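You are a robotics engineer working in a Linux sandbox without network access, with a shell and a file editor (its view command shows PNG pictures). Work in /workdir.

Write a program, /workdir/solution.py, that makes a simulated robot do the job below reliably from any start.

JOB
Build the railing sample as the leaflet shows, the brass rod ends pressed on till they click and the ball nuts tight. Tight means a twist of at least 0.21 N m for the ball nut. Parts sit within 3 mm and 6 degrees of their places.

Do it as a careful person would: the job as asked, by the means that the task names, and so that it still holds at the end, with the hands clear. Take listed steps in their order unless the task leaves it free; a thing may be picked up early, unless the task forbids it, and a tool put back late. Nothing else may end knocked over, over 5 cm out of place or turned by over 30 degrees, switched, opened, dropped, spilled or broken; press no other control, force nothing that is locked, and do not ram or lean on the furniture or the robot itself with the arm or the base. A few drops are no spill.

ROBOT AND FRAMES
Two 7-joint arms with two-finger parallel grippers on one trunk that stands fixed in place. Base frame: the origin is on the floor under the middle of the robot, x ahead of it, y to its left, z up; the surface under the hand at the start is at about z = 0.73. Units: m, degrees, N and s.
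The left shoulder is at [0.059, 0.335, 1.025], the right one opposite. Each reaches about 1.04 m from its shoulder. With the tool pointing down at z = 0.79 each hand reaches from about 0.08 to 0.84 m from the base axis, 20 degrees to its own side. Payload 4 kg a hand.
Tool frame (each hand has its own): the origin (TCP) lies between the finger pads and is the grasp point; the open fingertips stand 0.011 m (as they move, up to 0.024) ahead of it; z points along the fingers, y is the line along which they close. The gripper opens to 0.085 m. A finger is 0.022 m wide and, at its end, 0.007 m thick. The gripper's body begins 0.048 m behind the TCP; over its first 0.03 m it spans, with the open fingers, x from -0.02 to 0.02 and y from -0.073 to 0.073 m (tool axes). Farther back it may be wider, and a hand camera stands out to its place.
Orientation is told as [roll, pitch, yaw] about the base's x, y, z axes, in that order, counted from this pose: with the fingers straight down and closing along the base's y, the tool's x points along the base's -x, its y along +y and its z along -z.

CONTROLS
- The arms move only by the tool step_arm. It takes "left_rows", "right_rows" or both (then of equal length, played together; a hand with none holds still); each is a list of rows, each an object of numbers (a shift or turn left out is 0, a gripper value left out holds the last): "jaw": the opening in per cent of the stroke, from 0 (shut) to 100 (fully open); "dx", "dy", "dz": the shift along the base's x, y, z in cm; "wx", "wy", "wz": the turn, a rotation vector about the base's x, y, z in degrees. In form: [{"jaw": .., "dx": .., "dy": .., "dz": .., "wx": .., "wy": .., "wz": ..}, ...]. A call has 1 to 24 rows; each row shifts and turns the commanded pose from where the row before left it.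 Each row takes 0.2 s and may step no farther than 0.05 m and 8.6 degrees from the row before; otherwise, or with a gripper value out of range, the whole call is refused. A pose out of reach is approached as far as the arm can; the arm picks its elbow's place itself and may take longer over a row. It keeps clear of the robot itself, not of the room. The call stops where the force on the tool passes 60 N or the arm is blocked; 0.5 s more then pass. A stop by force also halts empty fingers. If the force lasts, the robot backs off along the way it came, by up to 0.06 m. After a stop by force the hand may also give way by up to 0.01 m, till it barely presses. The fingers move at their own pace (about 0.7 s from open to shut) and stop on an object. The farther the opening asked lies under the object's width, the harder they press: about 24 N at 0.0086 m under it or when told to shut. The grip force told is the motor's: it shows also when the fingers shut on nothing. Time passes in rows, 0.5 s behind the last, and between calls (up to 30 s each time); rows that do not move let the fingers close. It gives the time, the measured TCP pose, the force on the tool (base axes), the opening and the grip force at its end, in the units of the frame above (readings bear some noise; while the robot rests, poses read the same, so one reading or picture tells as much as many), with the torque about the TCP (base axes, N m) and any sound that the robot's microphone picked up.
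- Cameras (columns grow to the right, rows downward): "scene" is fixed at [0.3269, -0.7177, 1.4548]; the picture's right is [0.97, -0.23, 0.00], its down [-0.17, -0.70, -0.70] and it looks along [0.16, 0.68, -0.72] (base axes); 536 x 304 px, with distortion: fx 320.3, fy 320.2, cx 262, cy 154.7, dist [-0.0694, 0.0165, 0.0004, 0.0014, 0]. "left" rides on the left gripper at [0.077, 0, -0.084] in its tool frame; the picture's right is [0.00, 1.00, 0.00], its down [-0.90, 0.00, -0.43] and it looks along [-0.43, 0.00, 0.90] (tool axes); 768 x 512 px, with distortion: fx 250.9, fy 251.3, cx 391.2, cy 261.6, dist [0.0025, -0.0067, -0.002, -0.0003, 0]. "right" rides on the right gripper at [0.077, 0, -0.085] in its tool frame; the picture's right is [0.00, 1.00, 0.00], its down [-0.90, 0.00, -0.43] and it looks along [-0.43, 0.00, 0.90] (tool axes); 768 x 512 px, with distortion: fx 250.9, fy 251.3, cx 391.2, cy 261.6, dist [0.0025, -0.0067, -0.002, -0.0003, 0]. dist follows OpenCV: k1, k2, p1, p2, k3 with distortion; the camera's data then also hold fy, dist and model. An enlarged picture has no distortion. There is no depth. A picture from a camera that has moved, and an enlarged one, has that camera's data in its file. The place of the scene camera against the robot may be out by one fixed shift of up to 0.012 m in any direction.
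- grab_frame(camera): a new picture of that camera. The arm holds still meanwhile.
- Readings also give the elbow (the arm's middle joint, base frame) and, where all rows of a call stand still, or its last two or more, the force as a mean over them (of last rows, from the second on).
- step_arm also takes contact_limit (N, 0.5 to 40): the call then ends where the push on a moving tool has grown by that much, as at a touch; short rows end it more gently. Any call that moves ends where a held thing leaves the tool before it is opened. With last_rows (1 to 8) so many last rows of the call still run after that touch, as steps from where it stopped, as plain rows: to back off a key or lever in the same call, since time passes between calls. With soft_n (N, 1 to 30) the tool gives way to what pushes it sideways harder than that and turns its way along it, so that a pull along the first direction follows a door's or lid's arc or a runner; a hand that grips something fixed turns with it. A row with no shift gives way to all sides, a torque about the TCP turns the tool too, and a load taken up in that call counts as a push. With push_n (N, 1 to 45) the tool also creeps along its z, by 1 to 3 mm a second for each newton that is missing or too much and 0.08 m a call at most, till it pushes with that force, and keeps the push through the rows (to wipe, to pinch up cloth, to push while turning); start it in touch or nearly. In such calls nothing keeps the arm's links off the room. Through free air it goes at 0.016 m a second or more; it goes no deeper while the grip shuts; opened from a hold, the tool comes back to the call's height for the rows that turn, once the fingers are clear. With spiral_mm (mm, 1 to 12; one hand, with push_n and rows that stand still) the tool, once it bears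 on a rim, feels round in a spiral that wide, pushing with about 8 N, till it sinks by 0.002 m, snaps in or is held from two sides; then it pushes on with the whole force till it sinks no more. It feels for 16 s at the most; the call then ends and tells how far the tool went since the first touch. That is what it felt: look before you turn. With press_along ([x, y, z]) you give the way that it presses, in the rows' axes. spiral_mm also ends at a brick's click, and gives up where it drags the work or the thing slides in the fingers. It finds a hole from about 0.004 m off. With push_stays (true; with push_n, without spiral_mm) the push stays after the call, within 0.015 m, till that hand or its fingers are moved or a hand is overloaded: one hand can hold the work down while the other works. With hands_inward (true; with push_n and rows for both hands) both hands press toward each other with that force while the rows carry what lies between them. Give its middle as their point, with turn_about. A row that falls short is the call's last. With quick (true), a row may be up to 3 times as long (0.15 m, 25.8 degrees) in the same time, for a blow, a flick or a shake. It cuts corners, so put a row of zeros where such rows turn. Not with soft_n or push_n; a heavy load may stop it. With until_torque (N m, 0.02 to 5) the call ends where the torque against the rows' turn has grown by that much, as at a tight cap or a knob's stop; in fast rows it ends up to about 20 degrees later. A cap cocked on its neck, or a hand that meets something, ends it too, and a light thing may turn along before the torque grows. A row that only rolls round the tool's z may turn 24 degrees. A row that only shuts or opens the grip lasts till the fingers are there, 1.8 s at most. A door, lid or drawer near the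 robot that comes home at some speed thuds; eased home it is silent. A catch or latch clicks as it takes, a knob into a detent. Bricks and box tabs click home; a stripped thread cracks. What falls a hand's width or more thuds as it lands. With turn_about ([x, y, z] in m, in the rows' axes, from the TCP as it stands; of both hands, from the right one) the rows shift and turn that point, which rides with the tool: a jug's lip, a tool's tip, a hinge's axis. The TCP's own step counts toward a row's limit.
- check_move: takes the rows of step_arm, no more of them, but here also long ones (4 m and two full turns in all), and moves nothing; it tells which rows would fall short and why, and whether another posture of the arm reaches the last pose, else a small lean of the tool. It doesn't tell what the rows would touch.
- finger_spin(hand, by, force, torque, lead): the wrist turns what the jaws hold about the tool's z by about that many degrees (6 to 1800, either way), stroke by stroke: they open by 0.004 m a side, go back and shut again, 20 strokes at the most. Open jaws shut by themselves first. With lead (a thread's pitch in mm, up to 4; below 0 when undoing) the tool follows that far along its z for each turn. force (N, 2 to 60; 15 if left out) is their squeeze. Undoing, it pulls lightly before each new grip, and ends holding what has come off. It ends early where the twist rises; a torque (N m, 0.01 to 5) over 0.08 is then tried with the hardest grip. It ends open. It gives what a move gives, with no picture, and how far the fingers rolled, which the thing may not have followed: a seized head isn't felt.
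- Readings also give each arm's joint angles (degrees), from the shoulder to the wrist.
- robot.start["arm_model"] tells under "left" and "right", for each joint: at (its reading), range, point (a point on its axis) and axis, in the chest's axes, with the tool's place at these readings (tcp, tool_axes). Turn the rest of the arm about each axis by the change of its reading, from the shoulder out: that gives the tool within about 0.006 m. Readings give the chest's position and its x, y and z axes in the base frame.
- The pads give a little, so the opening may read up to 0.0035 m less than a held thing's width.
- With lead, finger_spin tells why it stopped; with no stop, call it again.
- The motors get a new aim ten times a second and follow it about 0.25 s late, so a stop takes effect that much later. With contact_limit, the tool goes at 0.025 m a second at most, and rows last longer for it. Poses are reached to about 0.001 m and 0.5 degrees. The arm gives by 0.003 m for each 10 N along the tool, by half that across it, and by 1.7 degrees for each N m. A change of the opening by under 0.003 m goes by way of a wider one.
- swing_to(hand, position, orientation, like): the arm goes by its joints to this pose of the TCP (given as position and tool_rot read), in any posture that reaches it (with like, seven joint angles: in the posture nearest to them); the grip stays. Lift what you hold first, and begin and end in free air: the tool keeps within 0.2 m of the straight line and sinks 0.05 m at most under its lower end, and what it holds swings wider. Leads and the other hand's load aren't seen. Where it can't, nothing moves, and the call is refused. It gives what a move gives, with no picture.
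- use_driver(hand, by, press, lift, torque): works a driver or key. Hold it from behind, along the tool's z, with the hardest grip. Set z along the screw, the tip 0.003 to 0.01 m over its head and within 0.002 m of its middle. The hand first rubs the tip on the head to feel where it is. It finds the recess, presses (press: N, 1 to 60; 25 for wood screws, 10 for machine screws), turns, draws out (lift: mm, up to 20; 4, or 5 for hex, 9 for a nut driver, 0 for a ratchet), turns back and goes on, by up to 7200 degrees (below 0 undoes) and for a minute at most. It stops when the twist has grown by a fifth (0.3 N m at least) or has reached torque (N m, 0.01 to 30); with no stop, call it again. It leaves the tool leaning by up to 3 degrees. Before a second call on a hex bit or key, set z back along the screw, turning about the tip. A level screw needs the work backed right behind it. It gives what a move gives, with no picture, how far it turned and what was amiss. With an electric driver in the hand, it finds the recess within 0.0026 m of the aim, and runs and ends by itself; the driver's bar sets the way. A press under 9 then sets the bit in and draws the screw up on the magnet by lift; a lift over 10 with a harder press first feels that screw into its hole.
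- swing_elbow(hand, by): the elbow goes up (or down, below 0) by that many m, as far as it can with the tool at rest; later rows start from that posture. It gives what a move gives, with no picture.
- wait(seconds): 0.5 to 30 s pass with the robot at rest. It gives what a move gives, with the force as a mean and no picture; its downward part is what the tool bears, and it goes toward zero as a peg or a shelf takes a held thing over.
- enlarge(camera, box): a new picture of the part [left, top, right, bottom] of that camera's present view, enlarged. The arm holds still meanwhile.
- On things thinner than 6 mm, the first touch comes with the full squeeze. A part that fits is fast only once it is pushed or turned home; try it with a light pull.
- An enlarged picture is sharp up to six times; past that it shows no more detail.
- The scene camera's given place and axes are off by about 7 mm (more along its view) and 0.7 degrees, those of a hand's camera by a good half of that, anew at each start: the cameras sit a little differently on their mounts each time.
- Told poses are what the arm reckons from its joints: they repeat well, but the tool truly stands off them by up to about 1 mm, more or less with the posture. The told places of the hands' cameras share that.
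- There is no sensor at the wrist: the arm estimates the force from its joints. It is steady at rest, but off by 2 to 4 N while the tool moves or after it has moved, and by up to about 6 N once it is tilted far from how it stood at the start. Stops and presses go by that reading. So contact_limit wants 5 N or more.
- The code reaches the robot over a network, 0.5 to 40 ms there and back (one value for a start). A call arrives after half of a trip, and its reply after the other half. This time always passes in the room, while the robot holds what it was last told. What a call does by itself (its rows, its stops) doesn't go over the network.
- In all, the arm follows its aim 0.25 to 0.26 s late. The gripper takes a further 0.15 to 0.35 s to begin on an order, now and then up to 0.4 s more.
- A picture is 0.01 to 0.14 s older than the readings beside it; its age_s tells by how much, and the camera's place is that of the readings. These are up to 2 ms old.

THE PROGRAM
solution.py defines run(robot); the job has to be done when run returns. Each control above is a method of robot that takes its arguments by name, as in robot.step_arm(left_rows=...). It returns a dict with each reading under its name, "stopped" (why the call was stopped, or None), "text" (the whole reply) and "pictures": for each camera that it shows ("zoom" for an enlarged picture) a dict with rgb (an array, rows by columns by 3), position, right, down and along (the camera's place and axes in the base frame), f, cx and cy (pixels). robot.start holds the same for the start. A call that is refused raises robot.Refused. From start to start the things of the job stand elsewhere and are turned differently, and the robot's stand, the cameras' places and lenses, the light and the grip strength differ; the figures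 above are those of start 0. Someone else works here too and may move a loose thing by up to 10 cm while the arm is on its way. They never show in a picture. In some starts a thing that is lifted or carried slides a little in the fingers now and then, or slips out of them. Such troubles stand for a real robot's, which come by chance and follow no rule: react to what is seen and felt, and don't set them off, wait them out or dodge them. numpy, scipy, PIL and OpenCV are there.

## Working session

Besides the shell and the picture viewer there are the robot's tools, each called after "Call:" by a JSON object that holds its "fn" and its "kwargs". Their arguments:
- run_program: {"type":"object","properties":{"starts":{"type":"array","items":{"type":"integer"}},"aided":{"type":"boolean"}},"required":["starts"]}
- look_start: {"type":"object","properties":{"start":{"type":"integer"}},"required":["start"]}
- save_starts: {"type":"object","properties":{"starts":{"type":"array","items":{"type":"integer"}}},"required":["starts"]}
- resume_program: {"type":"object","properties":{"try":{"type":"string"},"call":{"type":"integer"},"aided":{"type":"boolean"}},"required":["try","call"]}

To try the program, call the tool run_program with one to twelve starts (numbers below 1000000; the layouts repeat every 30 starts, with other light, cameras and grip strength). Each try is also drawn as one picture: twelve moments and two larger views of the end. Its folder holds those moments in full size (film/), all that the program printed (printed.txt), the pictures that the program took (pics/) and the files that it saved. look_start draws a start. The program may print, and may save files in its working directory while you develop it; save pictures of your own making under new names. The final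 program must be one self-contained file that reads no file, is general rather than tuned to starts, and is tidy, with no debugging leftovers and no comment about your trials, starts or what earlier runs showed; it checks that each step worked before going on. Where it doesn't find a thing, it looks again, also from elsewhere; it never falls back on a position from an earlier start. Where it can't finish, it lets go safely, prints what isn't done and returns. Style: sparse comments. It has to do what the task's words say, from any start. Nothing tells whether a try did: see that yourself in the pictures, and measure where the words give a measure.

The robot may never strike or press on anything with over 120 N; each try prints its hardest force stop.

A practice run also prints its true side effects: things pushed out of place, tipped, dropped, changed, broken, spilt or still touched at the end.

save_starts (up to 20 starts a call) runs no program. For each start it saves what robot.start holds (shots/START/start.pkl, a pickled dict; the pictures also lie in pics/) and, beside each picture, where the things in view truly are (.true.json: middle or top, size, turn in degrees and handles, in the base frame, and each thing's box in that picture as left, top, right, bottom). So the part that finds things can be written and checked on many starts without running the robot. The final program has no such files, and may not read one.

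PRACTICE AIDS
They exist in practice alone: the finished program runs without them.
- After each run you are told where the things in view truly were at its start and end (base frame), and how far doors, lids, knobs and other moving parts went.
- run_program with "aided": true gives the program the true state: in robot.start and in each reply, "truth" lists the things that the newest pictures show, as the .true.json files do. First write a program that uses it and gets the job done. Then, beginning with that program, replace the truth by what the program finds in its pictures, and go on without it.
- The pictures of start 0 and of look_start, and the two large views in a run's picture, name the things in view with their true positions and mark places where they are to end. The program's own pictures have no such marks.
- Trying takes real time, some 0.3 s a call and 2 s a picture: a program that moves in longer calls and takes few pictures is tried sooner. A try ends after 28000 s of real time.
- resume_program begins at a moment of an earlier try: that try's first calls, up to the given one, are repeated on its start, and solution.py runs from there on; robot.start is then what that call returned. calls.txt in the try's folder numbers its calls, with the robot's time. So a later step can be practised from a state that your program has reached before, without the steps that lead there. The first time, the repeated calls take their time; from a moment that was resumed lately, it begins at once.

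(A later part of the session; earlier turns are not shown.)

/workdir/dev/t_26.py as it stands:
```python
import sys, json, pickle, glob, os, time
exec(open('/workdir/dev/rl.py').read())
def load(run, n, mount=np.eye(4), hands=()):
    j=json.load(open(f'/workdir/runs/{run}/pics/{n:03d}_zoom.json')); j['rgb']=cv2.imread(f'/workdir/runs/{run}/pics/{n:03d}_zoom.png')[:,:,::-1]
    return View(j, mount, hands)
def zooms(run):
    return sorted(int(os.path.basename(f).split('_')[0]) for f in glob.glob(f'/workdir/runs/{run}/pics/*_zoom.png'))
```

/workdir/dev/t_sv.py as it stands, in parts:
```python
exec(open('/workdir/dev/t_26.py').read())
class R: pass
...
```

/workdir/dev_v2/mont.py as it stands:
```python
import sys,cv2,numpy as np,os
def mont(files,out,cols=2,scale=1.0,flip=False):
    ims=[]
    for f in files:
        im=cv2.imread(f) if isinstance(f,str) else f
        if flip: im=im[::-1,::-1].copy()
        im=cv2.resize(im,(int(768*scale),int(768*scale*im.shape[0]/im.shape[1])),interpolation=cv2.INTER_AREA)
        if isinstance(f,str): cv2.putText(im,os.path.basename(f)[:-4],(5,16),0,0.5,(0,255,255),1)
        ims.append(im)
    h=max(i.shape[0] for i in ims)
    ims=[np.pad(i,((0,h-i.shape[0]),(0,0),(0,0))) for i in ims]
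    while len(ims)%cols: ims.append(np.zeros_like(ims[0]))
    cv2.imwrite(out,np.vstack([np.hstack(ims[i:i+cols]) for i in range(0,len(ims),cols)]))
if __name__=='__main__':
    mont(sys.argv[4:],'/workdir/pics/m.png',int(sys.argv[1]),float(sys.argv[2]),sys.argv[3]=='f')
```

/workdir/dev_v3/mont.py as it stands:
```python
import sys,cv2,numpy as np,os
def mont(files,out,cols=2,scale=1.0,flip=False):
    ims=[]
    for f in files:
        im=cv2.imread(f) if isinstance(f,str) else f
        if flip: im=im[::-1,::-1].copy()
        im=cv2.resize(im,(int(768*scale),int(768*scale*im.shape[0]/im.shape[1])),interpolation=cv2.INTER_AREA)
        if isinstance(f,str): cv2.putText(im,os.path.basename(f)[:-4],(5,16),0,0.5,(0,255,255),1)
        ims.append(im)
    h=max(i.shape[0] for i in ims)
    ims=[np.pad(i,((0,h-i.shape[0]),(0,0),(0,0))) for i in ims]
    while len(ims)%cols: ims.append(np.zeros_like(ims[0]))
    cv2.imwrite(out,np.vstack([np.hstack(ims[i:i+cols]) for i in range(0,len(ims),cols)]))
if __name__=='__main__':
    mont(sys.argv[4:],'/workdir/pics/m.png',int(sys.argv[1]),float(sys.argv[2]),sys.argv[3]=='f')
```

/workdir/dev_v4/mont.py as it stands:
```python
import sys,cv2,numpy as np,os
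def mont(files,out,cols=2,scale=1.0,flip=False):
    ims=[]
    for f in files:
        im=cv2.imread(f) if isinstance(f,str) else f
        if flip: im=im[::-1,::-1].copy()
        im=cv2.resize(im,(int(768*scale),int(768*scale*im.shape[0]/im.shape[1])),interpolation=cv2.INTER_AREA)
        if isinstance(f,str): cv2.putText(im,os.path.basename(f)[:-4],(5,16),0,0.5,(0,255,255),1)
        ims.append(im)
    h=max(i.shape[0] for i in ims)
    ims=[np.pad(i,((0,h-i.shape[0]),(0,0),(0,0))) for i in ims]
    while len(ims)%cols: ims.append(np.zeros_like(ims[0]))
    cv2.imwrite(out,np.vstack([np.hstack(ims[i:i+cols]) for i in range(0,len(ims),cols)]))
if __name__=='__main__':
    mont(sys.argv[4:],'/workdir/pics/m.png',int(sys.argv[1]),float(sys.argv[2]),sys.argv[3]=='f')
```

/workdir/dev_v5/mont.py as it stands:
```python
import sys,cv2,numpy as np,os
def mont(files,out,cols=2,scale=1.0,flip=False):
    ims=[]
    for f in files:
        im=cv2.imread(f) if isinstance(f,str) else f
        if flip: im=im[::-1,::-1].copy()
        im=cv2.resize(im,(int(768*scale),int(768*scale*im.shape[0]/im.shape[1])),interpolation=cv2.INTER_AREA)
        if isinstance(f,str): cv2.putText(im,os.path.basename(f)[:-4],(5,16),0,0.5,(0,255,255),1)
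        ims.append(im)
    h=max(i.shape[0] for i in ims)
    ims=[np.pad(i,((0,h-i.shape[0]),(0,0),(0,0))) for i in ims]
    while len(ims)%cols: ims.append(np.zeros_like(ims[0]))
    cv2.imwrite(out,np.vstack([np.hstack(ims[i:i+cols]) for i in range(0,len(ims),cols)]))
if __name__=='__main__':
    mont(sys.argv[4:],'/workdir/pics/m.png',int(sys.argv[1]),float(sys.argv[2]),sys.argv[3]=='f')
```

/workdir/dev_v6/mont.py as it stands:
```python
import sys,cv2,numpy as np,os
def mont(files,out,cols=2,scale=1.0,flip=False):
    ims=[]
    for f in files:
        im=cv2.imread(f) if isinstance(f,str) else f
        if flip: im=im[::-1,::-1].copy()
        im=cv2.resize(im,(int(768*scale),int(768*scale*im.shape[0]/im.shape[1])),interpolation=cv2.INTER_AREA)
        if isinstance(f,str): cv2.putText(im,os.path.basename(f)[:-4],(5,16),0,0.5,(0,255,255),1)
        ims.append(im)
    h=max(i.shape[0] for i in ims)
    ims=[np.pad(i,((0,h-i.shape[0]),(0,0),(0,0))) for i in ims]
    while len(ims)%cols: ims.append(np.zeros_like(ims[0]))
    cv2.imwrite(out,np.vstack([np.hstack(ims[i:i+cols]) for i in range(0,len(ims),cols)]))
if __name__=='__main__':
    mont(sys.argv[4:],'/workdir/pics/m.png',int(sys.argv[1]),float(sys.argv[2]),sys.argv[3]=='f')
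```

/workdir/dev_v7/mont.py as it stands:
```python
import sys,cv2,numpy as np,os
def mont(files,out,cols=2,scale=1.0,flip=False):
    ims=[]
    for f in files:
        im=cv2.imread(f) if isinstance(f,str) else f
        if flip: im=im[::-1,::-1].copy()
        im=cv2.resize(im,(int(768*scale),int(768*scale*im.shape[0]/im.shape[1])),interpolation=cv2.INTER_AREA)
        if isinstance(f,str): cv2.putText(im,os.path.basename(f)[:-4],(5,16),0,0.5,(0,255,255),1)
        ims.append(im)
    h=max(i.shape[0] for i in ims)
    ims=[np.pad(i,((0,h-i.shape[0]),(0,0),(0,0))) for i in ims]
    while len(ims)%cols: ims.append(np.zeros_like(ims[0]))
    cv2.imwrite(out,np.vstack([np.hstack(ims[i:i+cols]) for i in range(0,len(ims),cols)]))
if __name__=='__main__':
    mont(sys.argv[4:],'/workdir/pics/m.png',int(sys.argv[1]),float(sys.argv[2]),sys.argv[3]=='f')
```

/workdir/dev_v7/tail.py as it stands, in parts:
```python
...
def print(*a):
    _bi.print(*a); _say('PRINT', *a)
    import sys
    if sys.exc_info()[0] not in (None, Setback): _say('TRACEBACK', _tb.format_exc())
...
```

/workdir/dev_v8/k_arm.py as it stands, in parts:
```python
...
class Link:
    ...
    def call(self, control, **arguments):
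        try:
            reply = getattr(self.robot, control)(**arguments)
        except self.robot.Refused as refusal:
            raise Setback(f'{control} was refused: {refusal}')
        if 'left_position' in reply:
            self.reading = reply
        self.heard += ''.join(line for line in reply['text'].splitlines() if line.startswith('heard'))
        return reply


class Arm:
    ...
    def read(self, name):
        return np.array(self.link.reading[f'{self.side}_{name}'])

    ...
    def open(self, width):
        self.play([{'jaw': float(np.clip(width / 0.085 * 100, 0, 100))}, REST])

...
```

Call:
{"fn": "run_program", "kwargs": {"starts": [26,301,302,303,304,305,306,307,308,309,310,311]}}

```text
start 26: the program ran to its end; ended at 1521 s after 722 calls; force stops 0; side effects: none; picture: runs/038_start26/film.png
truly, at the start (base frame, m): square post middle [0.684, -0.128, 0.843], turned -105.0 degrees; square cover middle [0.75, 0.48, 0.749], turned 2.0 degrees; brass neck middle [0.605, -0.15, 0.749], turned -138.0 degrees; stepped washer middle [0.533, -0.09, 0.754], turned -90.0 degrees; square post middle [0.483, -0.262, 0.843], turned -99.0 degrees; square cover middle [0.389, 0.439, 0.749], turned -113.0 degrees; brass neck middle [0.679, -0.244, 0.749], turned -93.0 degrees; stepped washer middle [0.533, -0.16, 0.754], turned -90.0 degrees; handrail middle [0.676, 0.101, 0.752], turned -83.0 degrees; cross rod middle [0.457, 0.398, 0.759], turned 0.0 degrees; cross rod middle [0.517, 0.398, 0.759], turned 0.0 degrees; cross rod middle [0.577, 0.398, 0.759], turned 0.0 degrees; ball nut middle [0.389, -0.17, 0.763], turned -117.0 degrees; ball nut middle [0.376, -0.056, 0.763], turned 176.0 degrees; brass rod end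 middle [0.49, 0.111, 0.752], turned 63.0 degrees; brass rod end middle [0.624, -0.3, 0.752], turned -22.0 degrees
truly, at the end (base frame, m): square post middle [0.578, 0.19, 0.855], turned -91.0 degrees; square cover middle [0.579, 0.19, 0.761], turned 180.0 degrees; brass neck middle [0.578, 0.189, 0.911], turned -152.0 degrees; stepped washer middle [0.579, 0.19, 0.942], turned -41.0 degrees; square post middle [0.578, 0.03, 0.855], turned -91.0 degrees; square cover middle [0.577, 0.029, 0.761], turned 0.0 degrees; brass neck middle [0.578, 0.03, 0.911], turned -141.0 degrees; stepped washer middle [0.578, 0.03, 0.942], turned -106.0 degrees; handrail middle [0.578, 0.11, 0.928], turned -90.0 degrees; cross rod middle [0.578, 0.108, 0.808], turned -1.0 degrees; cross rod middle [0.578, 0.108, 0.841], turned 0.0 degrees; cross rod middle [0.578, 0.108, 0.874], turned -1.0 degrees; ball nut middle [0.578, 0.19, 0.968], turned 28.0 degrees; ball nut middle [0.578, 0.03, 0.968], turned 40.0 degrees; brass rod end middle [0.578, 0.004, 0.841], turned 0.0 degrees; brass rod end middle [0.577, 0.004, 0.808], turned 0.0 degrees
washer 2: the washer does not lie as it seemed to
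washer 2: the washer is not where it seemed to be
washer 2: the nut turned out to be another part
the sample is built

start 301: the program ran to its end; ended at 1464 s after 751 calls; force stops 0; side effects: none; picture: runs/038_start301/film.png
truly, at the start (base frame, m): square post middle [0.539, -0.325, 0.843], turned 37.0 degrees; square cover middle [0.614, 0.278, 0.749], turned -64.0 degrees; brass neck middle [0.608, -0.025, 0.749], turned -26.0 degrees; stepped washer middle [0.483, -0.14, 0.754], turned -90.0 degrees; square post middle [0.395, -0.261, 0.843], turned -6.0 degrees; square cover middle [0.638, 0.397, 0.749], turned 100.0 degrees; brass neck middle [0.664, 0.098, 0.749], turned 0.0 degrees; stepped washer middle [0.483, -0.21, 0.754], turned -90.0 degrees; handrail middle [0.357, 0.047, 0.752], turned 99.0 degrees; cross rod middle [0.407, 0.348, 0.759], turned 0.0 degrees; cross rod middle [0.467, 0.348, 0.759], turned 0.0 degrees; cross rod middle [0.527, 0.348, 0.759], turned 0.0 degrees; ball nut middle [0.695, 0.027, 0.763], turned -59.0 degrees; ball nut middle [0.663, -0.056, 0.763], turned -116.0 degrees; brass rod end middle [0.365, -0.311, 0.752], turned -109.0 degrees; brass rod end middle [0.69, -0.17, 0.752], turned -77.0 degrees
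truly, at the end (base frame, m): square post middle [0.528, -0.022, 0.855], turned 89.0 degrees; square cover middle [0.528, -0.022, 0.761], turned 0.0 degrees; brass neck middle [0.527, 0.139, 0.911], turned -15.0 degrees; stepped washer middle [0.528, 0.138, 0.942], turned -132.0 degrees; square post middle [0.528, 0.138, 0.855], turned 89.0 degrees; square cover middle [0.528, 0.138, 0.761], turned 90.0 degrees; brass neck middle [0.528, -0.022, 0.911], turned -32.0 degrees; stepped washer middle [0.528, -0.022, 0.942], turned -106.0 degrees; handrail middle [0.528, 0.059, 0.928], turned 90.0 degrees; cross rod middle [0.527, 0.056, 0.808], turned 0.0 degrees; cross rod middle [0.528, 0.056, 0.841], turned 0.0 degrees; cross rod middle [0.528, 0.056, 0.874], turned -1.0 degrees; ball nut middle [0.528, -0.022, 0.968], turned -81.0 degrees; ball nut middle [0.528, 0.138, 0.968], turned -100.0 degrees; brass rod end middle [0.527, -0.048, 0.841], turned 180.0 degrees; brass rod end middle [0.527, -0.048, 0.808], turned -180.0 degrees
post 1: the post would not go home
nut 1: the nut slipped out
the sample is built

start 302: the program ran to its end; ended at 1387 s after 669 calls; force stops 0; side effects: none; picture: runs/038_start302/film.png
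truly, at the start (base frame, m): square post middle [0.732, -0.093, 0.843], turned 46.0 degrees; square cover middle [0.711, 0.401, 0.749], turned -139.0 degrees; brass neck middle [0.693, 0.043, 0.749], turned 100.0 degrees; stepped washer middle [0.533, -0.19, 0.754], turned -90.0 degrees; square post middle [0.66, -0.257, 0.843], turned -117.0 degrees; square cover middle [0.698, 0.178, 0.749], turned -102.0 degrees; brass neck middle [0.392, -0.383, 0.749], turned 126.0 degrees; stepped washer middle [0.533, -0.26, 0.754], turned -90.0 degrees; handrail middle [0.438, 0.01, 0.752], turned -90.0 degrees; cross rod middle [0.457, 0.298, 0.759], turned 0.0 degrees; cross rod middle [0.517, 0.298, 0.759], turned 0.0 degrees; cross rod middle [0.577, 0.298, 0.759], turned 0.0 degrees; ball nut middle [0.722, -0.378, 0.763], turned -103.0 degrees; ball nut middle [0.524, -0.369, 0.763], turned -158.0 degrees; brass rod end middle [0.699, -0.042, 0.752], turned 50.0 degrees; brass rod end middle [0.59, -0.291, 0.752], turned -164.0 degrees
truly, at the end (base frame, m): square post middle [0.579, -0.07, 0.855], turned 89.0 degrees; square cover middle [0.578, -0.07, 0.761], turned 180.0 degrees; brass neck middle [0.579, -0.07, 0.911], turned 99.0 degrees; stepped washer middle [0.58, -0.07, 0.942], turned -96.0 degrees; square post middle [0.58, 0.09, 0.855], turned -90.0 degrees; square cover middle [0.579, 0.089, 0.761], turned 180.0 degrees; brass neck middle [0.581, 0.09, 0.911], turned -144.0 degrees; stepped washer middle [0.581, 0.089, 0.942], turned -50.0 degrees; handrail middle [0.58, 0.01, 0.928], turned -90.0 degrees; cross rod middle [0.579, 0.008, 0.808], turned 0.0 degrees; cross rod middle [0.579, 0.008, 0.841], turned 0.0 degrees; cross rod middle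 [0.579, 0.008, 0.874], turned -1.0 degrees; ball nut middle [0.58, -0.07, 0.968], turned -82.0 degrees; ball nut middle [0.58, 0.089, 0.968], turned -127.0 degrees; brass rod end middle [0.579, -0.096, 0.842], turned 180.0 degrees; brass rod end middle [0.579, -0.097, 0.809], turned 0.0 degrees
the sample is built

start 303: the program ran to its end; ended at 1615 s after 787 calls; force stops 0; side effects: none; picture: runs/038_start303/film.png
truly, at the start (base frame, m): square post middle [0.501, -0.524, 0.747], turned 180.0 degrees; square cover middle [0.573, 0.174, 0.749], turned -38.0 degrees; brass neck middle [0.624, -0.181, 0.749], turned -106.0 degrees; stepped washer middle [0.433, -0.14, 0.754], turned -90.0 degrees; square post middle [0.343, -0.239, 0.843], turned -150.0 degrees; square cover middle [0.617, 0.328, 0.749], turned 178.0 degrees; brass neck middle [0.581, -0.284, 0.749], turned 87.0 degrees; stepped washer middle [0.433, -0.21, 0.754], turned -90.0 degrees; handrail middle [0.295, 0.245, 0.752], turned 93.0 degrees; cross rod middle [0.357, 0.348, 0.759], turned 0.0 degrees; cross rod middle [0.417, 0.348, 0.759], turned 0.0 degrees; cross rod middle [0.477, 0.348, 0.759], turned 0.0 degrees; ball nut middle [0.573, -0.066, 0.763], turned 102.0 degrees; ball nut middle [0.352, -0.36, 0.763], turned 12.0 degrees; brass rod end middle [0.545, -0.22, 0.752], turned -173.0 degrees; brass rod end middle [0.431, -0.356, 0.752], turned -174.0 degrees
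truly, at the end (base frame, m): square post middle [0.482, 0.007, 0.855], turned -94.0 degrees; square cover middle [0.482, 0.006, 0.761], turned 86.0 degrees; stepped washer middle [0.493, 0.165, 0.943], turned -42.0 degrees; square post middle [0.494, 0.166, 0.855], turned -94.0 degrees; square cover middle [0.495, 0.166, 0.761], turned -4.0 degrees; brass neck middle [0.482, 0.006, 0.911], turned 15.0 degrees; stepped washer middle [0.481, 0.007, 0.942], turned -124.0 degrees; handrail middle [0.488, 0.085, 0.928], turned 86.0 degrees; cross rod middle [0.488, 0.084, 0.809], turned -5.0 degrees; cross rod middle [0.488, 0.084, 0.842], turned -5.0 degrees; cross rod middle [0.488, 0.083, 0.875], turned -5.0 degrees; ball nut middle [0.493, 0.166, 0.968], turned -168.0 degrees; ball nut middle [0.481, 0.007, 0.968], turned -128.0 degrees; brass rod end middle [0.48, -0.02, 0.809], turned -5.0 degrees; brass rod end middle [0.48, -0.02, 0.842], turned -4.0 degrees; brass rod end middle [0.48, -0.02, 0.875], turned -4.0 degrees
post 1: the post slipped out
post 1: the post slipped out
post 1: the post is not where it seemed to be
neck 2: the neck slipped out
the sample is built

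start 304: the program ran to its end; ended at 1454 s after 746 calls; force stops 0; side effects: none; picture: runs/038_start304/film.png
truly, at the start (base frame, m): square post middle [0.379, -0.397, 0.843], turned 114.0 degrees; square cover middle [0.537, 0.038, 0.749], turned -147.0 degrees; brass neck middle [0.226, -0.196, 0.749], turned -77.0 degrees; stepped washer middle [0.383, -0.19, 0.754], turned -90.0 degrees; square post middle [0.435, -0.325, 0.843], turned -3.0 degrees; square cover middle [0.527, 0.126, 0.749], turned 65.0 degrees; brass neck middle [0.504, -0.067, 0.749], turned -95.0 degrees; stepped washer middle [0.383, -0.26, 0.754], turned -90.0 degrees; handrail middle [0.301, 0.043, 0.752], turned 111.0 degrees; cross rod middle [0.307, 0.298, 0.759], turned 0.0 degrees; cross rod middle [0.367, 0.298, 0.759], turned 0.0 degrees; cross rod middle [0.427, 0.298, 0.759], turned 0.0 degrees; ball nut middle [0.236, -0.246, 0.763], turned 149.0 degrees; ball nut middle [0.712, -0.307, 0.745], turned 79.0 degrees; brass rod end middle [0.441, -0.419, 0.752], turned 122.0 degrees; brass rod end middle [0.47, -0.232, 0.752], turned -109.0 degrees
truly, at the end (base frame, m): square post middle [0.428, 0.09, 0.855], turned -91.0 degrees; square cover middle [0.427, -0.07, 0.761], turned 180.0 degrees; brass neck middle [0.427, -0.07, 0.911], turned -61.0 degrees; stepped washer middle [0.428, 0.09, 0.942], turned -121.0 degrees; square post middle [0.427, -0.07, 0.855], turned 89.0 degrees; square cover middle [0.428, 0.089, 0.761], turned 90.0 degrees; brass neck middle [0.428, 0.089, 0.911], turned -85.0 degrees; stepped washer middle [0.428, -0.07, 0.942], turned -65.0 degrees; handrail middle [0.429, 0.009, 0.928], turned 90.0 degrees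; cross rod middle [0.428, 0.008, 0.874], turned -1.0 degrees; cross rod middle [0.428, 0.007, 0.808], turned -1.0 degrees; cross rod middle [0.428, 0.008, 0.841], turned -1.0 degrees; ball nut middle [0.428, 0.09, 0.968], turned 57.0 degrees; ball nut middle [0.427, -0.07, 0.968], turned -150.0 degrees; brass rod end middle [0.427, -0.096, 0.841], turned 180.0 degrees; brass rod end middle [0.426, -0.097, 0.808], turned -1.0 degrees
cover 1: the cover slipped out
rail 1: the rail does not lie as it seemed to
rail 1: the rail is not where it seemed to be
the sample is built

start 305: the program ran to its end; ended at 1266 s after 636 calls; force stops 0; side effects: none; picture: runs/038_start305/film.png
truly, at the start (base frame, m): square post middle [0.741, -0.166, 0.831], turned -16.0 degrees; square cover middle [0.707, 0.446, 0.749], turned -112.0 degrees; brass neck middle [0.619, -0.221, 0.749], turned -87.0 degrees; stepped washer middle [0.483, -0.09, 0.754], turned -90.0 degrees; square post middle [0.705, -0.252, 0.843], turned -47.0 degrees; square cover middle [0.669, 0.328, 0.749], turned -60.0 degrees; brass neck middle [0.683, 0.074, 0.749], turned 172.0 degrees; stepped washer middle [0.483, -0.16, 0.754], turned -90.0 degrees; handrail middle [0.409, 0.149, 0.752], turned -101.0 degrees; cross rod middle [0.407, 0.398, 0.759], turned 0.0 degrees; cross rod middle [0.467, 0.398, 0.759], turned 0.0 degrees; cross rod middle [0.527, 0.398, 0.759], turned 0.0 degrees; ball nut middle [0.478, -0.287, 0.763], turned -127.0 degrees; ball nut middle [0.363, -0.263, 0.763], turned 84.0 degrees; brass rod end middle [0.543, -0.306, 0.752], turned -180.0 degrees; brass rod end middle [0.439, -0.188, 0.752], turned 100.0 degrees
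truly, at the end (base frame, m): square post middle [0.528, 0.031, 0.855], turned 89.0 degrees; square cover middle [0.528, 0.031, 0.761], turned -90.0 degrees; brass neck middle [0.528, 0.031, 0.911], turned -142.0 degrees; stepped washer middle [0.528, 0.19, 0.942], turned -55.0 degrees; square post middle [0.528, 0.19, 0.855], turned 90.0 degrees; square cover middle [0.528, 0.19, 0.761], turned -90.0 degrees; brass neck middle [0.528, 0.189, 0.911], turned 175.0 degrees; stepped washer middle [0.528, 0.031, 0.942], turned -56.0 degrees; handrail middle [0.528, 0.11, 0.928], turned -90.0 degrees; cross rod middle [0.528, 0.108, 0.808], turned -1.0 degrees; cross rod middle [0.528, 0.108, 0.841], turned -1.0 degrees; cross rod middle [0.528, 0.108, 0.874], turned -1.0 degrees; ball nut middle [0.528, 0.031, 0.968], turned -99.0 degrees; ball nut middle [0.528, 0.19, 0.968], turned 22.0 degrees; brass rod end middle [0.527, 0.004, 0.808], turned 180.0 degrees; brass rod end middle [0.527, 0.004, 0.841], turned 0.0 degrees
the sample is built

start 306: the program ran to its end; ended at 1522 s after 734 calls; force stops 0; side effects: none; picture: runs/038_start306/film.png
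truly, at the start (base frame, m): square post middle [0.47, -0.229, 0.843], turned -54.0 degrees; square cover middle [0.698, 0.166, 0.749], turned 177.0 degrees; brass neck middle [0.656, -0.216, 0.749], turned 164.0 degrees; stepped washer middle [0.533, -0.14, 0.754], turned -90.0 degrees; square post middle [0.698, -0.076, 0.843], turned 164.0 degrees; square cover middle [0.669, 0.318, 0.749], turned -42.0 degrees; brass neck middle [0.701, -0.33, 0.749], turned 12.0 degrees; stepped washer middle [0.533, -0.21, 0.754], turned -90.0 degrees; handrail middle [0.468, 0.004, 0.752], turned 90.0 degrees; cross rod middle [0.457, 0.348, 0.759], turned 0.0 degrees; cross rod middle [0.517, 0.348, 0.759], turned 0.0 degrees; cross rod middle [0.577, 0.348, 0.759], turned 0.0 degrees; ball nut middle [0.66, 0.026, 0.763], turned -5.0 degrees; ball nut middle [0.752, -0.266, 0.763], turned 22.0 degrees; brass rod end middle [0.376, -0.308, 0.752], turned 91.0 degrees; brass rod end middle [0.37, -0.108, 0.752], turned -161.0 degrees
truly, at the end (base frame, m): square post middle [0.576, 0.139, 0.855], turned 90.0 degrees; square cover middle [0.577, -0.02, 0.761], turned -89.0 degrees; brass neck middle [0.576, 0.14, 0.911], turned -160.0 degrees; stepped washer middle [0.576, 0.139, 0.942], turned -61.0 degrees; square post middle [0.576, -0.02, 0.855], turned -91.0 degrees; square cover middle [0.576, 0.139, 0.761], turned -90.0 degrees; brass neck middle [0.577, -0.02, 0.911], turned -32.0 degrees; stepped washer middle [0.577, -0.02, 0.942], turned -115.0 degrees; handrail middle [0.577, 0.06, 0.928], turned 90.0 degrees; cross rod middle [0.576, 0.057, 0.808], turned 0.0 degrees; cross rod middle [0.576, 0.057, 0.841], turned 0.0 degrees; cross rod middle [0.576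, 0.058, 0.874], turned 0.0 degrees; ball nut middle [0.576, 0.139, 0.968], turned 22.0 degrees; ball nut middle [0.576, -0.02, 0.968], turned 17.0 degrees; brass rod end middle [0.576, -0.047, 0.874], turned 0.0 degrees; brass rod end middle [0.576, -0.047, 0.841], turned 180.0 degrees
cover 1: the fingers missed the cover
cover 2: the cover is not where it seemed to be
cover 2: the fingers missed the cover
nut 1: the left arm was held up on its way
the sample is built

start 307: the program ran to its end; ended at 2010 s after 938 calls; force stops 0; side effects: none; picture: runs/038_start307/film.png
truly, at the start (base frame, m): square post middle [0.418, -0.155, 0.843], turned 170.0 degrees; square cover middle [0.37, 0.174, 0.749], turned -105.0 degrees; brass neck middle [0.353, -0.132, 0.749], turned -173.0 degrees; stepped washer middle [0.483, -0.14, 0.754], turned -90.0 degrees; square post middle [0.643, -0.335, 0.843], turned -114.0 degrees; square cover middle [0.678, 0.421, 0.749], turned -37.0 degrees; brass neck middle [0.536, -0.257, 0.749], turned 90.0 degrees; stepped washer middle [0.483, -0.21, 0.754], turned -90.0 degrees; handrail middle [0.629, 0.063, 0.752], turned 77.0 degrees; cross rod middle [0.407, 0.347, 0.759], turned 0.0 degrees; cross rod middle [0.467, 0.347, 0.759], turned 0.0 degrees; cross rod middle [0.527, 0.347, 0.759], turned 0.0 degrees; ball nut middle [0.725, -0.232, 0.751], turned 12.0 degrees; ball nut middle [0.334, -0.255, 0.763], turned -61.0 degrees; brass rod end middle [0.458, -0.004, 0.752], turned -116.0 degrees; brass rod end middle [0.7, -0.127, 0.752], turned -125.0 degrees
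truly, at the end (base frame, m): square post middle [0.531, 0.136, 0.855], turned -90.0 degrees; square cover middle [0.529, -0.023, 0.761], turned -91.0 degrees; brass neck middle [0.531, 0.137, 0.911], turned 132.0 degrees; stepped washer middle [0.531, 0.136, 0.942], turned -76.0 degrees; square post middle [0.529, -0.024, 0.855], turned -91.0 degrees; square cover middle [0.53, 0.137, 0.761], turned -91.0 degrees; brass neck middle [0.529, -0.023, 0.911], turned 82.0 degrees; stepped washer middle [0.529, -0.024, 0.942], turned -82.0 degrees; handrail middle [0.53, 0.055, 0.928], turned 89.0 degrees; cross rod middle [0.53, 0.055, 0.874], turned -1.0 degrees; cross rod middle [0.53, 0.055, 0.841], turned -1.0 degrees; cross rod middle [0.53, 0.054, 0.808], turned -1.0 degrees; ball nut middle [0.529, -0.024, 0.968], turned -86.0 degrees; ball nut middle [0.531, 0.136, 0.968], turned 88.0 degrees; brass rod end middle [0.528, -0.049, 0.841], turned 179.0 degrees; brass rod end middle [0.529, -0.05, 0.808], turned -1.0 degrees
cover 1: the cover would not go home
rod 1: the rod is not where it seemed to be
rod 1: the rod is not where it seemed to be
rod 1: the rod is not where it seemed to be
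rod 1: the rod would not go home
rail 1: the fingers met something beside the rail
rail 1: the rail is not where it seemed to be
nut 2: the nut is not where it seemed to be
the sample is built

start 308: the program ran to its end; ended at 1429 s after 694 calls; force stops 1, the hardest at 73 N; side effects: none; picture: runs/038_start308/film.png
truly, at the start (base frame, m): square post middle [0.231, -0.201, 0.843], turned 60.0 degrees; square cover middle [0.525, 0.376, 0.749], turned -149.0 degrees; brass neck middle [0.537, 0.118, 0.749], turned 28.0 degrees; stepped washer middle [0.383, -0.14, 0.754], turned -90.0 degrees; square post middle [0.552, -0.055, 0.843], turned -137.0 degrees; square cover middle [0.515, 0.46, 0.749], turned 68.0 degrees; brass neck middle [0.279, -0.123, 0.749], turned 175.0 degrees; stepped washer middle [0.383, -0.21, 0.754], turned -90.0 degrees; handrail middle [0.288, 0.06, 0.752], turned -90.0 degrees; cross rod middle [0.307, 0.347, 0.759], turned 0.0 degrees; cross rod middle [0.367, 0.347, 0.759], turned 0.0 degrees; cross rod middle [0.427, 0.347, 0.759], turned 0.0 degrees; ball nut middle [0.515, -0.317, 0.763], turned -16.0 degrees; ball nut middle [0.225, -0.279, 0.763], turned 75.0 degrees; brass rod end middle [0.355, 0.118, 0.752], turned 79.0 degrees; brass rod end middle [0.238, -0.138, 0.752], turned 68.0 degrees
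truly, at the end (base frame, m): square post middle [0.43, 0.138, 0.855], turned -89.0 degrees; square cover middle [0.435, -0.022, 0.761], turned -88.0 degrees; brass neck middle [0.43, 0.138, 0.911], turned 15.0 degrees; stepped washer middle [0.43, 0.138, 0.942], turned -46.0 degrees; square post middle [0.435, -0.022, 0.855], turned -89.0 degrees; square cover middle [0.431, 0.138, 0.761], turned -178.0 degrees; brass neck middle [0.435, -0.022, 0.911], turned 149.0 degrees; stepped washer middle [0.436, -0.022, 0.942], turned -65.0 degrees; handrail middle [0.432, 0.059, 0.928], turned -88.0 degrees; cross rod middle [0.433, 0.056, 0.874], turned 1.0 degrees; cross rod middle [0.433, 0.056, 0.808], turned 1.0 degrees; cross rod middle [0.433, 0.056, 0.841], turned 1.0 degrees; ball nut middle [0.43, 0.138, 0.968], turned 59.0 degrees; ball nut middle [0.435, -0.022, 0.968], turned 9.0 degrees; brass rod end middle [0.436, -0.048, 0.841], turned 2.0 degrees; brass rod end middle [0.436, -0.048, 0.808], turned -179.0 degrees
end 2: the right arm was held up on its way
end 2: the end does not lie as it seemed to
end 3: the end is not where it seemed to be
the sample is built

start 309: the program ran to its end; ended at 1677 s after 800 calls; force stops 0; side effects: none; picture: runs/038_start309/film.png
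truly, at the start (base frame, m): square post middle [0.432, -0.47, 0.843], turned 179.0 degrees; square cover middle [0.725, 0.224, 0.746], turned -68.0 degrees; brass neck middle [0.683, -0.409, 0.749], turned -52.0 degrees; stepped washer middle [0.483, -0.29, 0.754], turned -90.0 degrees; square post middle [0.642, -0.205, 0.843], turned -69.0 degrees; square cover middle [0.661, -0.083, 0.749], turned 82.0 degrees; brass neck middle [0.454, -0.236, 0.749], turned 35.0 degrees; stepped washer middle [0.483, -0.36, 0.754], turned -90.0 degrees; handrail middle [0.388, -0.09, 0.752], turned -90.0 degrees; cross rod middle [0.407, 0.198, 0.759], turned 0.0 degrees; cross rod middle [0.467, 0.198, 0.759], turned 0.0 degrees; cross rod middle [0.527, 0.198, 0.759], turned 0.0 degrees; ball nut middle [0.375, -0.452, 0.763], turned -94.0 degrees; ball nut middle [0.555, -0.395, 0.763], turned 13.0 degrees; brass rod end middle [0.439, -0.079, 0.752], turned 74.0 degrees; brass rod end middle [0.334, -0.395, 0.752], turned 58.0 degrees
truly, at the end (base frame, m): square post middle [0.529, -0.01, 0.855], turned -90.0 degrees; square cover middle [0.529, -0.17, 0.761], turned 90.0 degrees; brass neck middle [0.529, -0.17, 0.911], turned -101.0 degrees; stepped washer middle [0.529, -0.011, 0.942], turned -136.0 degrees; square post middle [0.528, -0.17, 0.855], turned -91.0 degrees; square cover middle [0.529, -0.01, 0.761], turned 0.0 degrees; brass neck middle [0.528, -0.01, 0.911], turned 33.0 degrees; stepped washer middle [0.529, -0.17, 0.942], turned -126.0 degrees; handrail middle [0.53, -0.091, 0.928], turned 90.0 degrees; cross rod middle [0.529, -0.092, 0.808], turned 0.0 degrees; cross rod middle [0.529, -0.092, 0.841], turned 0.0 degrees; cross rod middle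 [0.529, -0.092, 0.874], turned -1.0 degrees; ball nut middle [0.528, -0.17, 0.968], turned 171.0 degrees; ball nut middle [0.529, -0.01, 0.968], turned 70.0 degrees; brass rod end middle [0.529, -0.196, 0.841], turned 0.0 degrees; brass rod end middle [0.529, -0.196, 0.808], turned 180.0 degrees
cover 2: the cover is not where it seemed to be
rail 1: the rail would not go home
the sample is built

start 310: the program ran to its end; ended at 1212 s after 642 calls; force stops 0; side effects: none; picture: runs/038_start310/film.png
truly, at the start (base frame, m): square post middle [0.65, 0.125, 0.843], turned 107.0 degrees; square cover middle [0.656, 0.309, 0.749], turned -64.0 degrees; brass neck middle [0.518, -0.308, 0.749], turned 86.0 degrees; stepped washer middle [0.433, -0.19, 0.754], turned -90.0 degrees; square post middle [0.595, -0.391, 0.843], turned 108.0 degrees; square cover middle [0.542, 0.406, 0.749], turned 119.0 degrees; brass neck middle [0.59, 0.011, 0.749], turned -57.0 degrees; stepped washer middle [0.433, -0.26, 0.754], turned -90.0 degrees; handrail middle [0.389, 0.053, 0.752], turned 95.0 degrees; cross rod middle [0.357, 0.297, 0.759], turned 0.0 degrees; cross rod middle [0.417, 0.297, 0.759], turned 0.0 degrees; cross rod middle [0.477, 0.297, 0.759], turned 0.0 degrees; ball nut middle [0.621, -0.116, 0.763], turned 26.0 degrees; ball nut middle [0.697, -0.248, 0.751], turned 125.0 degrees; brass rod end middle [0.556, -0.202, 0.752], turned -85.0 degrees; brass rod end middle [0.553, -0.038, 0.752], turned -158.0 degrees
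truly, at the end (base frame, m): square post middle [0.479, 0.089, 0.855], turned 90.0 degrees; square cover middle [0.478, 0.089, 0.761], turned -90.0 degrees; brass neck middle [0.479, 0.09, 0.911], turned 100.0 degrees; stepped washer middle [0.479, -0.071, 0.942], turned -100.0 degrees; square post middle [0.478, -0.071, 0.855], turned 89.0 degrees; square cover middle [0.478, -0.07, 0.761], turned 0.0 degrees; brass neck middle [0.479, -0.071, 0.911], turned -45.0 degrees; stepped washer middle [0.478, 0.089, 0.942], turned -70.0 degrees; handrail middle [0.479, 0.01, 0.928], turned 90.0 degrees; cross rod middle [0.478, 0.007, 0.808], turned -1.0 degrees; cross rod middle [0.479, 0.007, 0.841], turned -1.0 degrees; cross rod middle [0.479, 0.007, 0.874], turned 0.0 degrees; ball nut middle [0.479, 0.089, 0.968], turned 32.0 degrees; ball nut middle [0.478, -0.071, 0.968], turned -14.0 degrees; brass rod end middle [0.478, -0.097, 0.808], turned 0.0 degrees; brass rod end middle [0.478, -0.097, 0.841], turned 0.0 degrees
post 1: the post slipped out
the sample is built

start 311: the program ran to its end; ended at 1341 s after 668 calls; force stops 0; side effects: none; picture: runs/038_start311/film.png
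truly, at the start (base frame, m): square post middle [0.725, -0.322, 0.843], turned -44.0 degrees; square cover middle [0.394, 0.381, 0.749], turned 171.0 degrees; brass neck middle [0.384, -0.29, 0.749], turned -110.0 degrees; stepped washer middle [0.533, -0.14, 0.754], turned -90.0 degrees; square post middle [0.715, 0.096, 0.843], turned 117.0 degrees; square cover middle [0.694, 0.303, 0.749], turned 46.0 degrees; brass neck middle [0.784, -0.224, 0.737], turned 120.0 degrees; stepped washer middle [0.533, -0.21, 0.754], turned -90.0 degrees; handrail middle [0.438, 0.06, 0.752], turned -90.0 degrees; cross rod middle [0.457, 0.348, 0.759], turned 0.0 degrees; cross rod middle [0.517, 0.348, 0.759], turned 0.0 degrees; cross rod middle [0.577, 0.348, 0.759], turned 0.0 degrees; ball nut middle [0.378, -0.144, 0.763], turned 116.0 degrees; ball nut middle [0.466, -0.128, 0.763], turned -154.0 degrees; brass rod end middle [0.512, 0.159, 0.752], turned -177.0 degrees; brass rod end middle [0.732, -0.248, 0.752], turned 43.0 degrees
truly, at the end (base frame, m): square post middle [0.578, 0.14, 0.855], turned 89.0 degrees; square cover middle [0.579, 0.141, 0.761], turned 90.0 degrees; brass neck middle [0.58, -0.02, 0.911], turned -100.0 degrees; stepped washer middle [0.579, 0.14, 0.942], turned -86.0 degrees; square post middle [0.579, -0.02, 0.855], turned 90.0 degrees; square cover middle [0.579, -0.02, 0.761], turned 90.0 degrees; brass neck middle [0.579, 0.141, 0.911], turned 152.0 degrees; stepped washer middle [0.579, -0.02, 0.942], turned -106.0 degrees; handrail middle [0.579, 0.061, 0.928], turned -90.0 degrees; cross rod middle [0.579, 0.059, 0.808], turned 0.0 degrees; cross rod middle [0.579, 0.058, 0.841], turned 0.0 degrees; cross rod middle [0.579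, 0.059, 0.874], turned 0.0 degrees; ball nut middle [0.579, -0.02, 0.968], turned 45.0 degrees; ball nut middle [0.578, 0.14, 0.968], turned 53.0 degrees; brass rod end middle [0.579, -0.045, 0.874], turned 180.0 degrees; brass rod end middle [0.579, -0.045, 0.808], turned 0.0 degrees
neck 1: the neck does not lie as it seemed to
neck 2: the neck is not where it seemed to be
the sample is built
```

```bash
cd /workdir; cat > dev/t_end.py <<'EOF'
exec(open('/workdir/dev/t_26.py').read())
P={26:(0.578,0.11),301:(0.528,0.058),302:(0.579,0.01),303:(0.488,0.086),304:(0.428,0.01),305:(0.528,0.11),306:(0.576,0.06),307:(0.53,0.056),308:(0.433,0.058),309:(0.529,-0.09),310:(0.479,0.009),311:(0.579,0.06)}
ims=[]
for s,(x,y) in P.items():
    run=f'038_start{s}'; pts=np.array([[x,y-0.106,z] for z in (0.808,0.841,0.874)]); best=None
    for n in zooms(run)[::-1]:
        j=json.load(open(f'/workdir/runs/{run}/pics/{n:03d}_zoom.json'))
        eye=np.array(j['position']); d=pts[1]-eye; l=np.array([j['right'],j['down'],j['along']])@(pts-eye).T
        uv=j['f']*l[:2]/l[2]+np.array([[j['cx']],[j['cy']]])
        side=np.hypot(*d[:2])/np.linalg.norm(d)
        if (l[2]>0).all() and (uv[0]>25).all() and (uv[0]<743).all() and (uv[1]>25).all() and (uv[1]<470).all() and side>0.33 and d[1]>-0.12 and np.linalg.norm(d)<0.5:
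            best=(n,uv,j['f']/l[2,1]); break
    n,uv,sc=best; im=cv2.imread(f'/workdir/runs/{run}/pics/{n:03d}_zoom.png')[::-1,::-1]; c=np.array([767,511])-uv.mean(1); k=300/(0.16*sc)
    im=cv2.warpAffine(np.ascontiguousarray(im),np.array([[k,0,170-k*c[0]],[0,k,150-k*c[1]]]),(340,300),flags=cv2.INTER_CUBIC)
    im=(255*(im/255.)**0.8).astype('u1'); cv2.putText(im,f'{s} pic {n}/{zooms(run)[-1]}',(4,16),0,0.55,(0,255,255),1); ims.append(im)
cv2.imwrite('/workdir/pics/ends.png',np.vstack([np.hstack(ims[i:i+4]) for i in range(0,12,4)]))
import glob,os
for s in (308,306):
    fs=zooms(f'038_start{s}'); L=[l.split() for l in open(f'/workdir/runs/038_start{s}/calls.txt')]
    en=[int(l[0]) for l in L if l[-1]=='enlarge']; w=[int(l[0]) for l in L if l[-1]=='wait']
    print(s,'waits',w,[[(c,f) for c,f in zip(en,fs) if -14<c-k<8] for k in w])
EOF
python dev/t_end.py; python dev/mont.py 4 0.45 f $(for s in 26 301 302 303 304 305 306 307 308 309 310 311; do ls runs/038_start$s/pics/*_zoom.png | sort -t/ -k4 -n | tail -1; done)
```

```text
308 waits [292, 315, 360] [[(279, 319), (281, 321), (285, 326), (295, 337)], [(304, 346), (306, 348), (308, 350), (310, 352), (314, 357), (318, 361), (320, 363), (322, 365)], [(351, 396), (353, 398), (355, 400), (357, 402), (359, 404), (363, 408), (365, 410), (367, 412)]]
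306 waits [105, 141, 164, 534] [[(95, 116), (97, 118), (101, 123), (109, 132), (111, 134)], [(133, 159), (135, 161), (138, 165), (140, 167), (144, 172), (147, 175)], [(151, 180), (153, 182), (156, 186), (160, 191), (168, 199), (171, 203)], [(522, 573), (525, 576), (528, 579), (536, 587)]]
```

View /workdir/pics/ends.png

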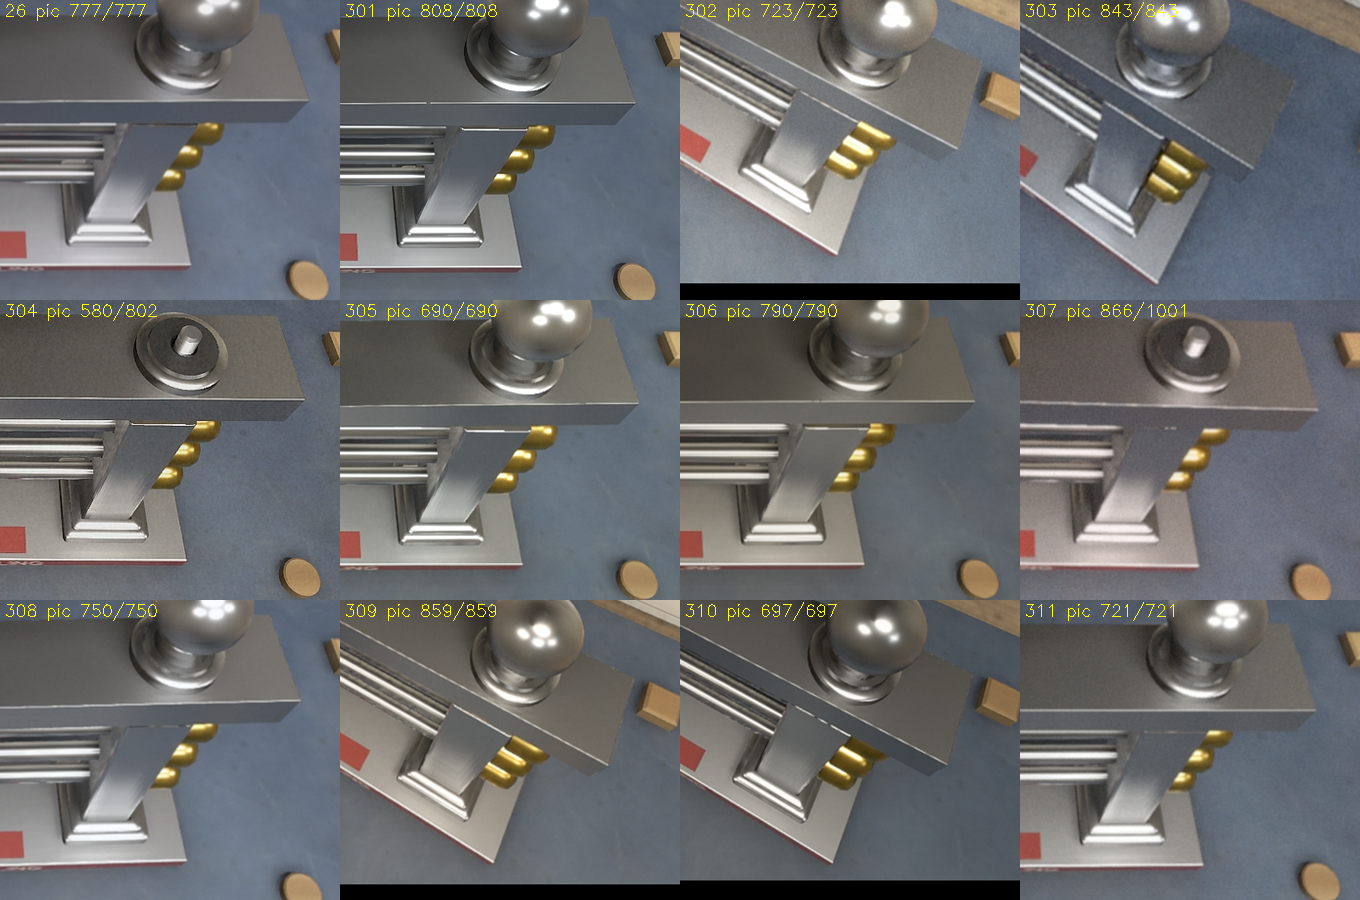

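View /workdir/pics/m.png

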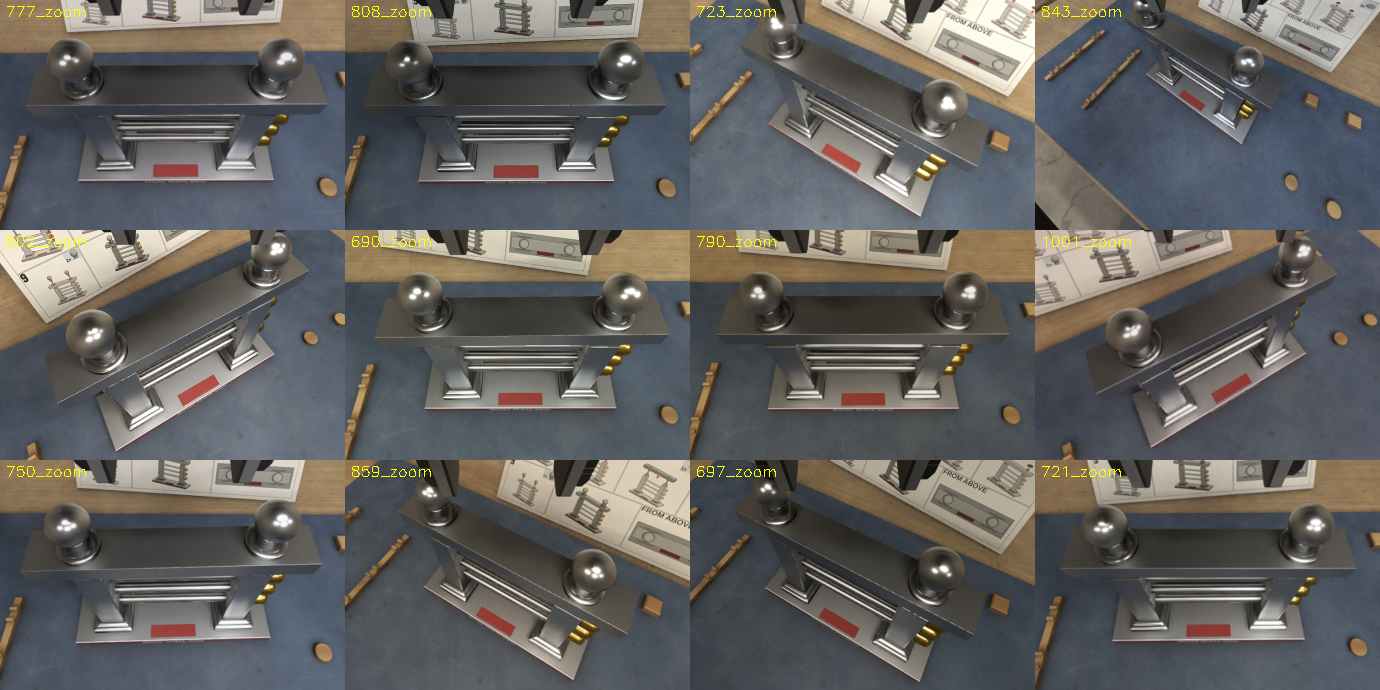

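```bash
cd /workdir; cat > dev/t_end2.py <<'EOF'
exec(open('/workdir/dev/t_26.py').read())
run='038_start303'; p=np.array([0.494,0.166,0.911]); c=[]
for n in zooms(run):
    j=json.load(open(f'/workdir/runs/{run}/pics/{n:03d}_zoom.json')); l=np.array([j['right'],j['down'],j['along']])@(p-j['position']); uv=j['f']*l[:2]/l[2]+[j['cx'],j['cy']]
    if l[2]>0 and 30<uv[0]<740 and 30<uv[1]<480 and 560<n<690: c.append(n)
print(c)
mont([f'/workdir/runs/{run}/pics/{n:03d}_zoom.png' for n in c[-8:]]+[f'/workdir/runs/038_start308/pics/{n}_zoom.png' for n in (319,321,326,337)],'/workdir/pics/m.png',4,0.45,True)
EOF
python dev/t_end2.py; sed -n '284,296p' runs/038_start308/calls.txt | tr '\n' ';'; cmp solution.py runs/038_start311/solution.py && echo "solution.py is the tested one"; grep -n "#" solution.py
```

```text
[576, 580, 594, 603, 617, 625, 628, 651, 655, 668]
284 608.9 s step_arm;285 608.9 s enlarge;286 610.3 s step_arm;287 612.4 s step_arm;288 613.7 s step_arm;289 614.9 s step_arm;290 617.6 s step_arm;291 622.3 s step_arm;292 623.8 s wait;293 631.7 s step_arm;294 635.0 s step_arm;295 635.0 s enlarge;296 636.2 s step_arm;solution.py is the tested one
482:# Ways to rest on a level, the usual one first: a tilt about y, and the turn after which it looks the same from above.
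632:    # A tipped pose that all but matches a square one only takes up the camera's errors.
673:    # The plate seems to lie off its place by an offset that turns with the camera.
835:# A picture or a layout on which the sums break down counts as a setback too.
1380:# Grips in the part's frame: the tool's lean, and where the fingertips lie (mm). The spare ones only serve to set a part down anew.
1387:# Tilts at which a part may be set down, the best first; a flat one falls on its foot from a slant.
1394:# How far short of its place a part that is let go on its way may come to rest.
1563:            # Fingers that have caught a rod's head move on to its shaft.
```

View /workdir/pics/m.png

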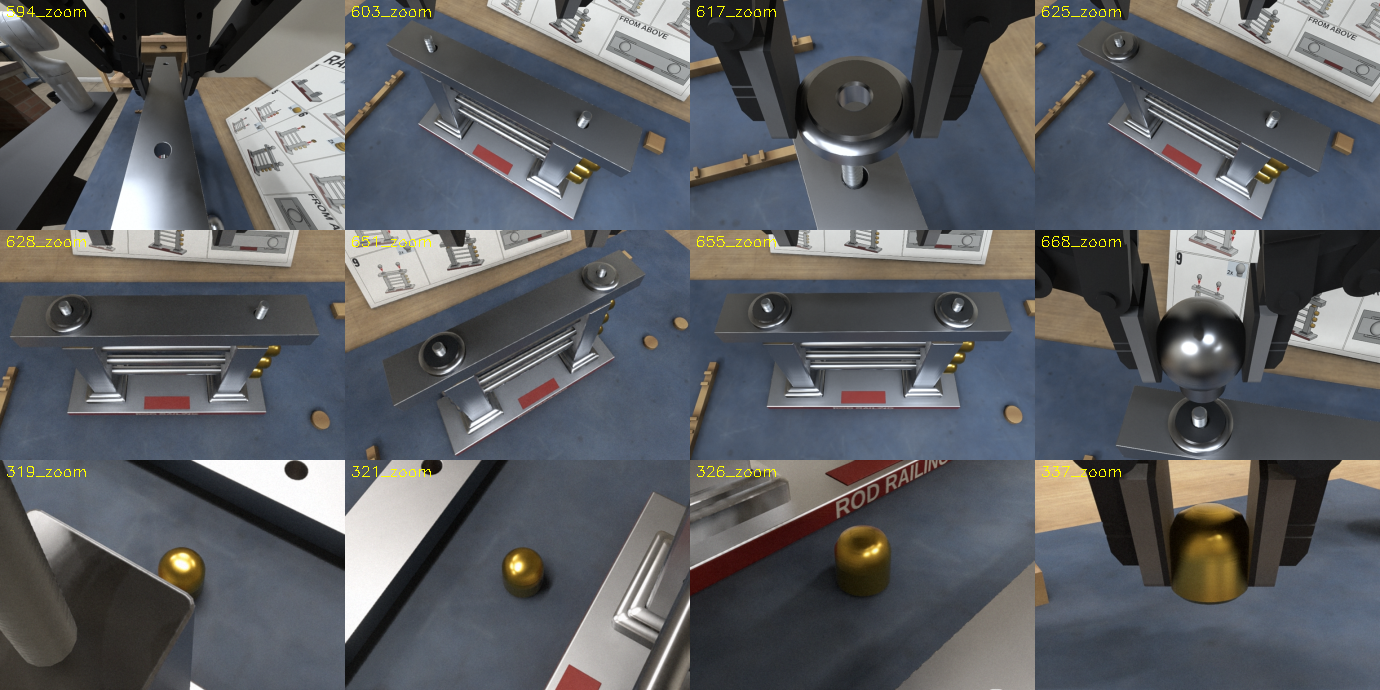

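```bash
cd /workdir; python dev/mont.py 2 0.8 f runs/038_start303/pics/576_zoom.png runs/038_start303/pics/580_zoom.png
```

```text
(no output)
```

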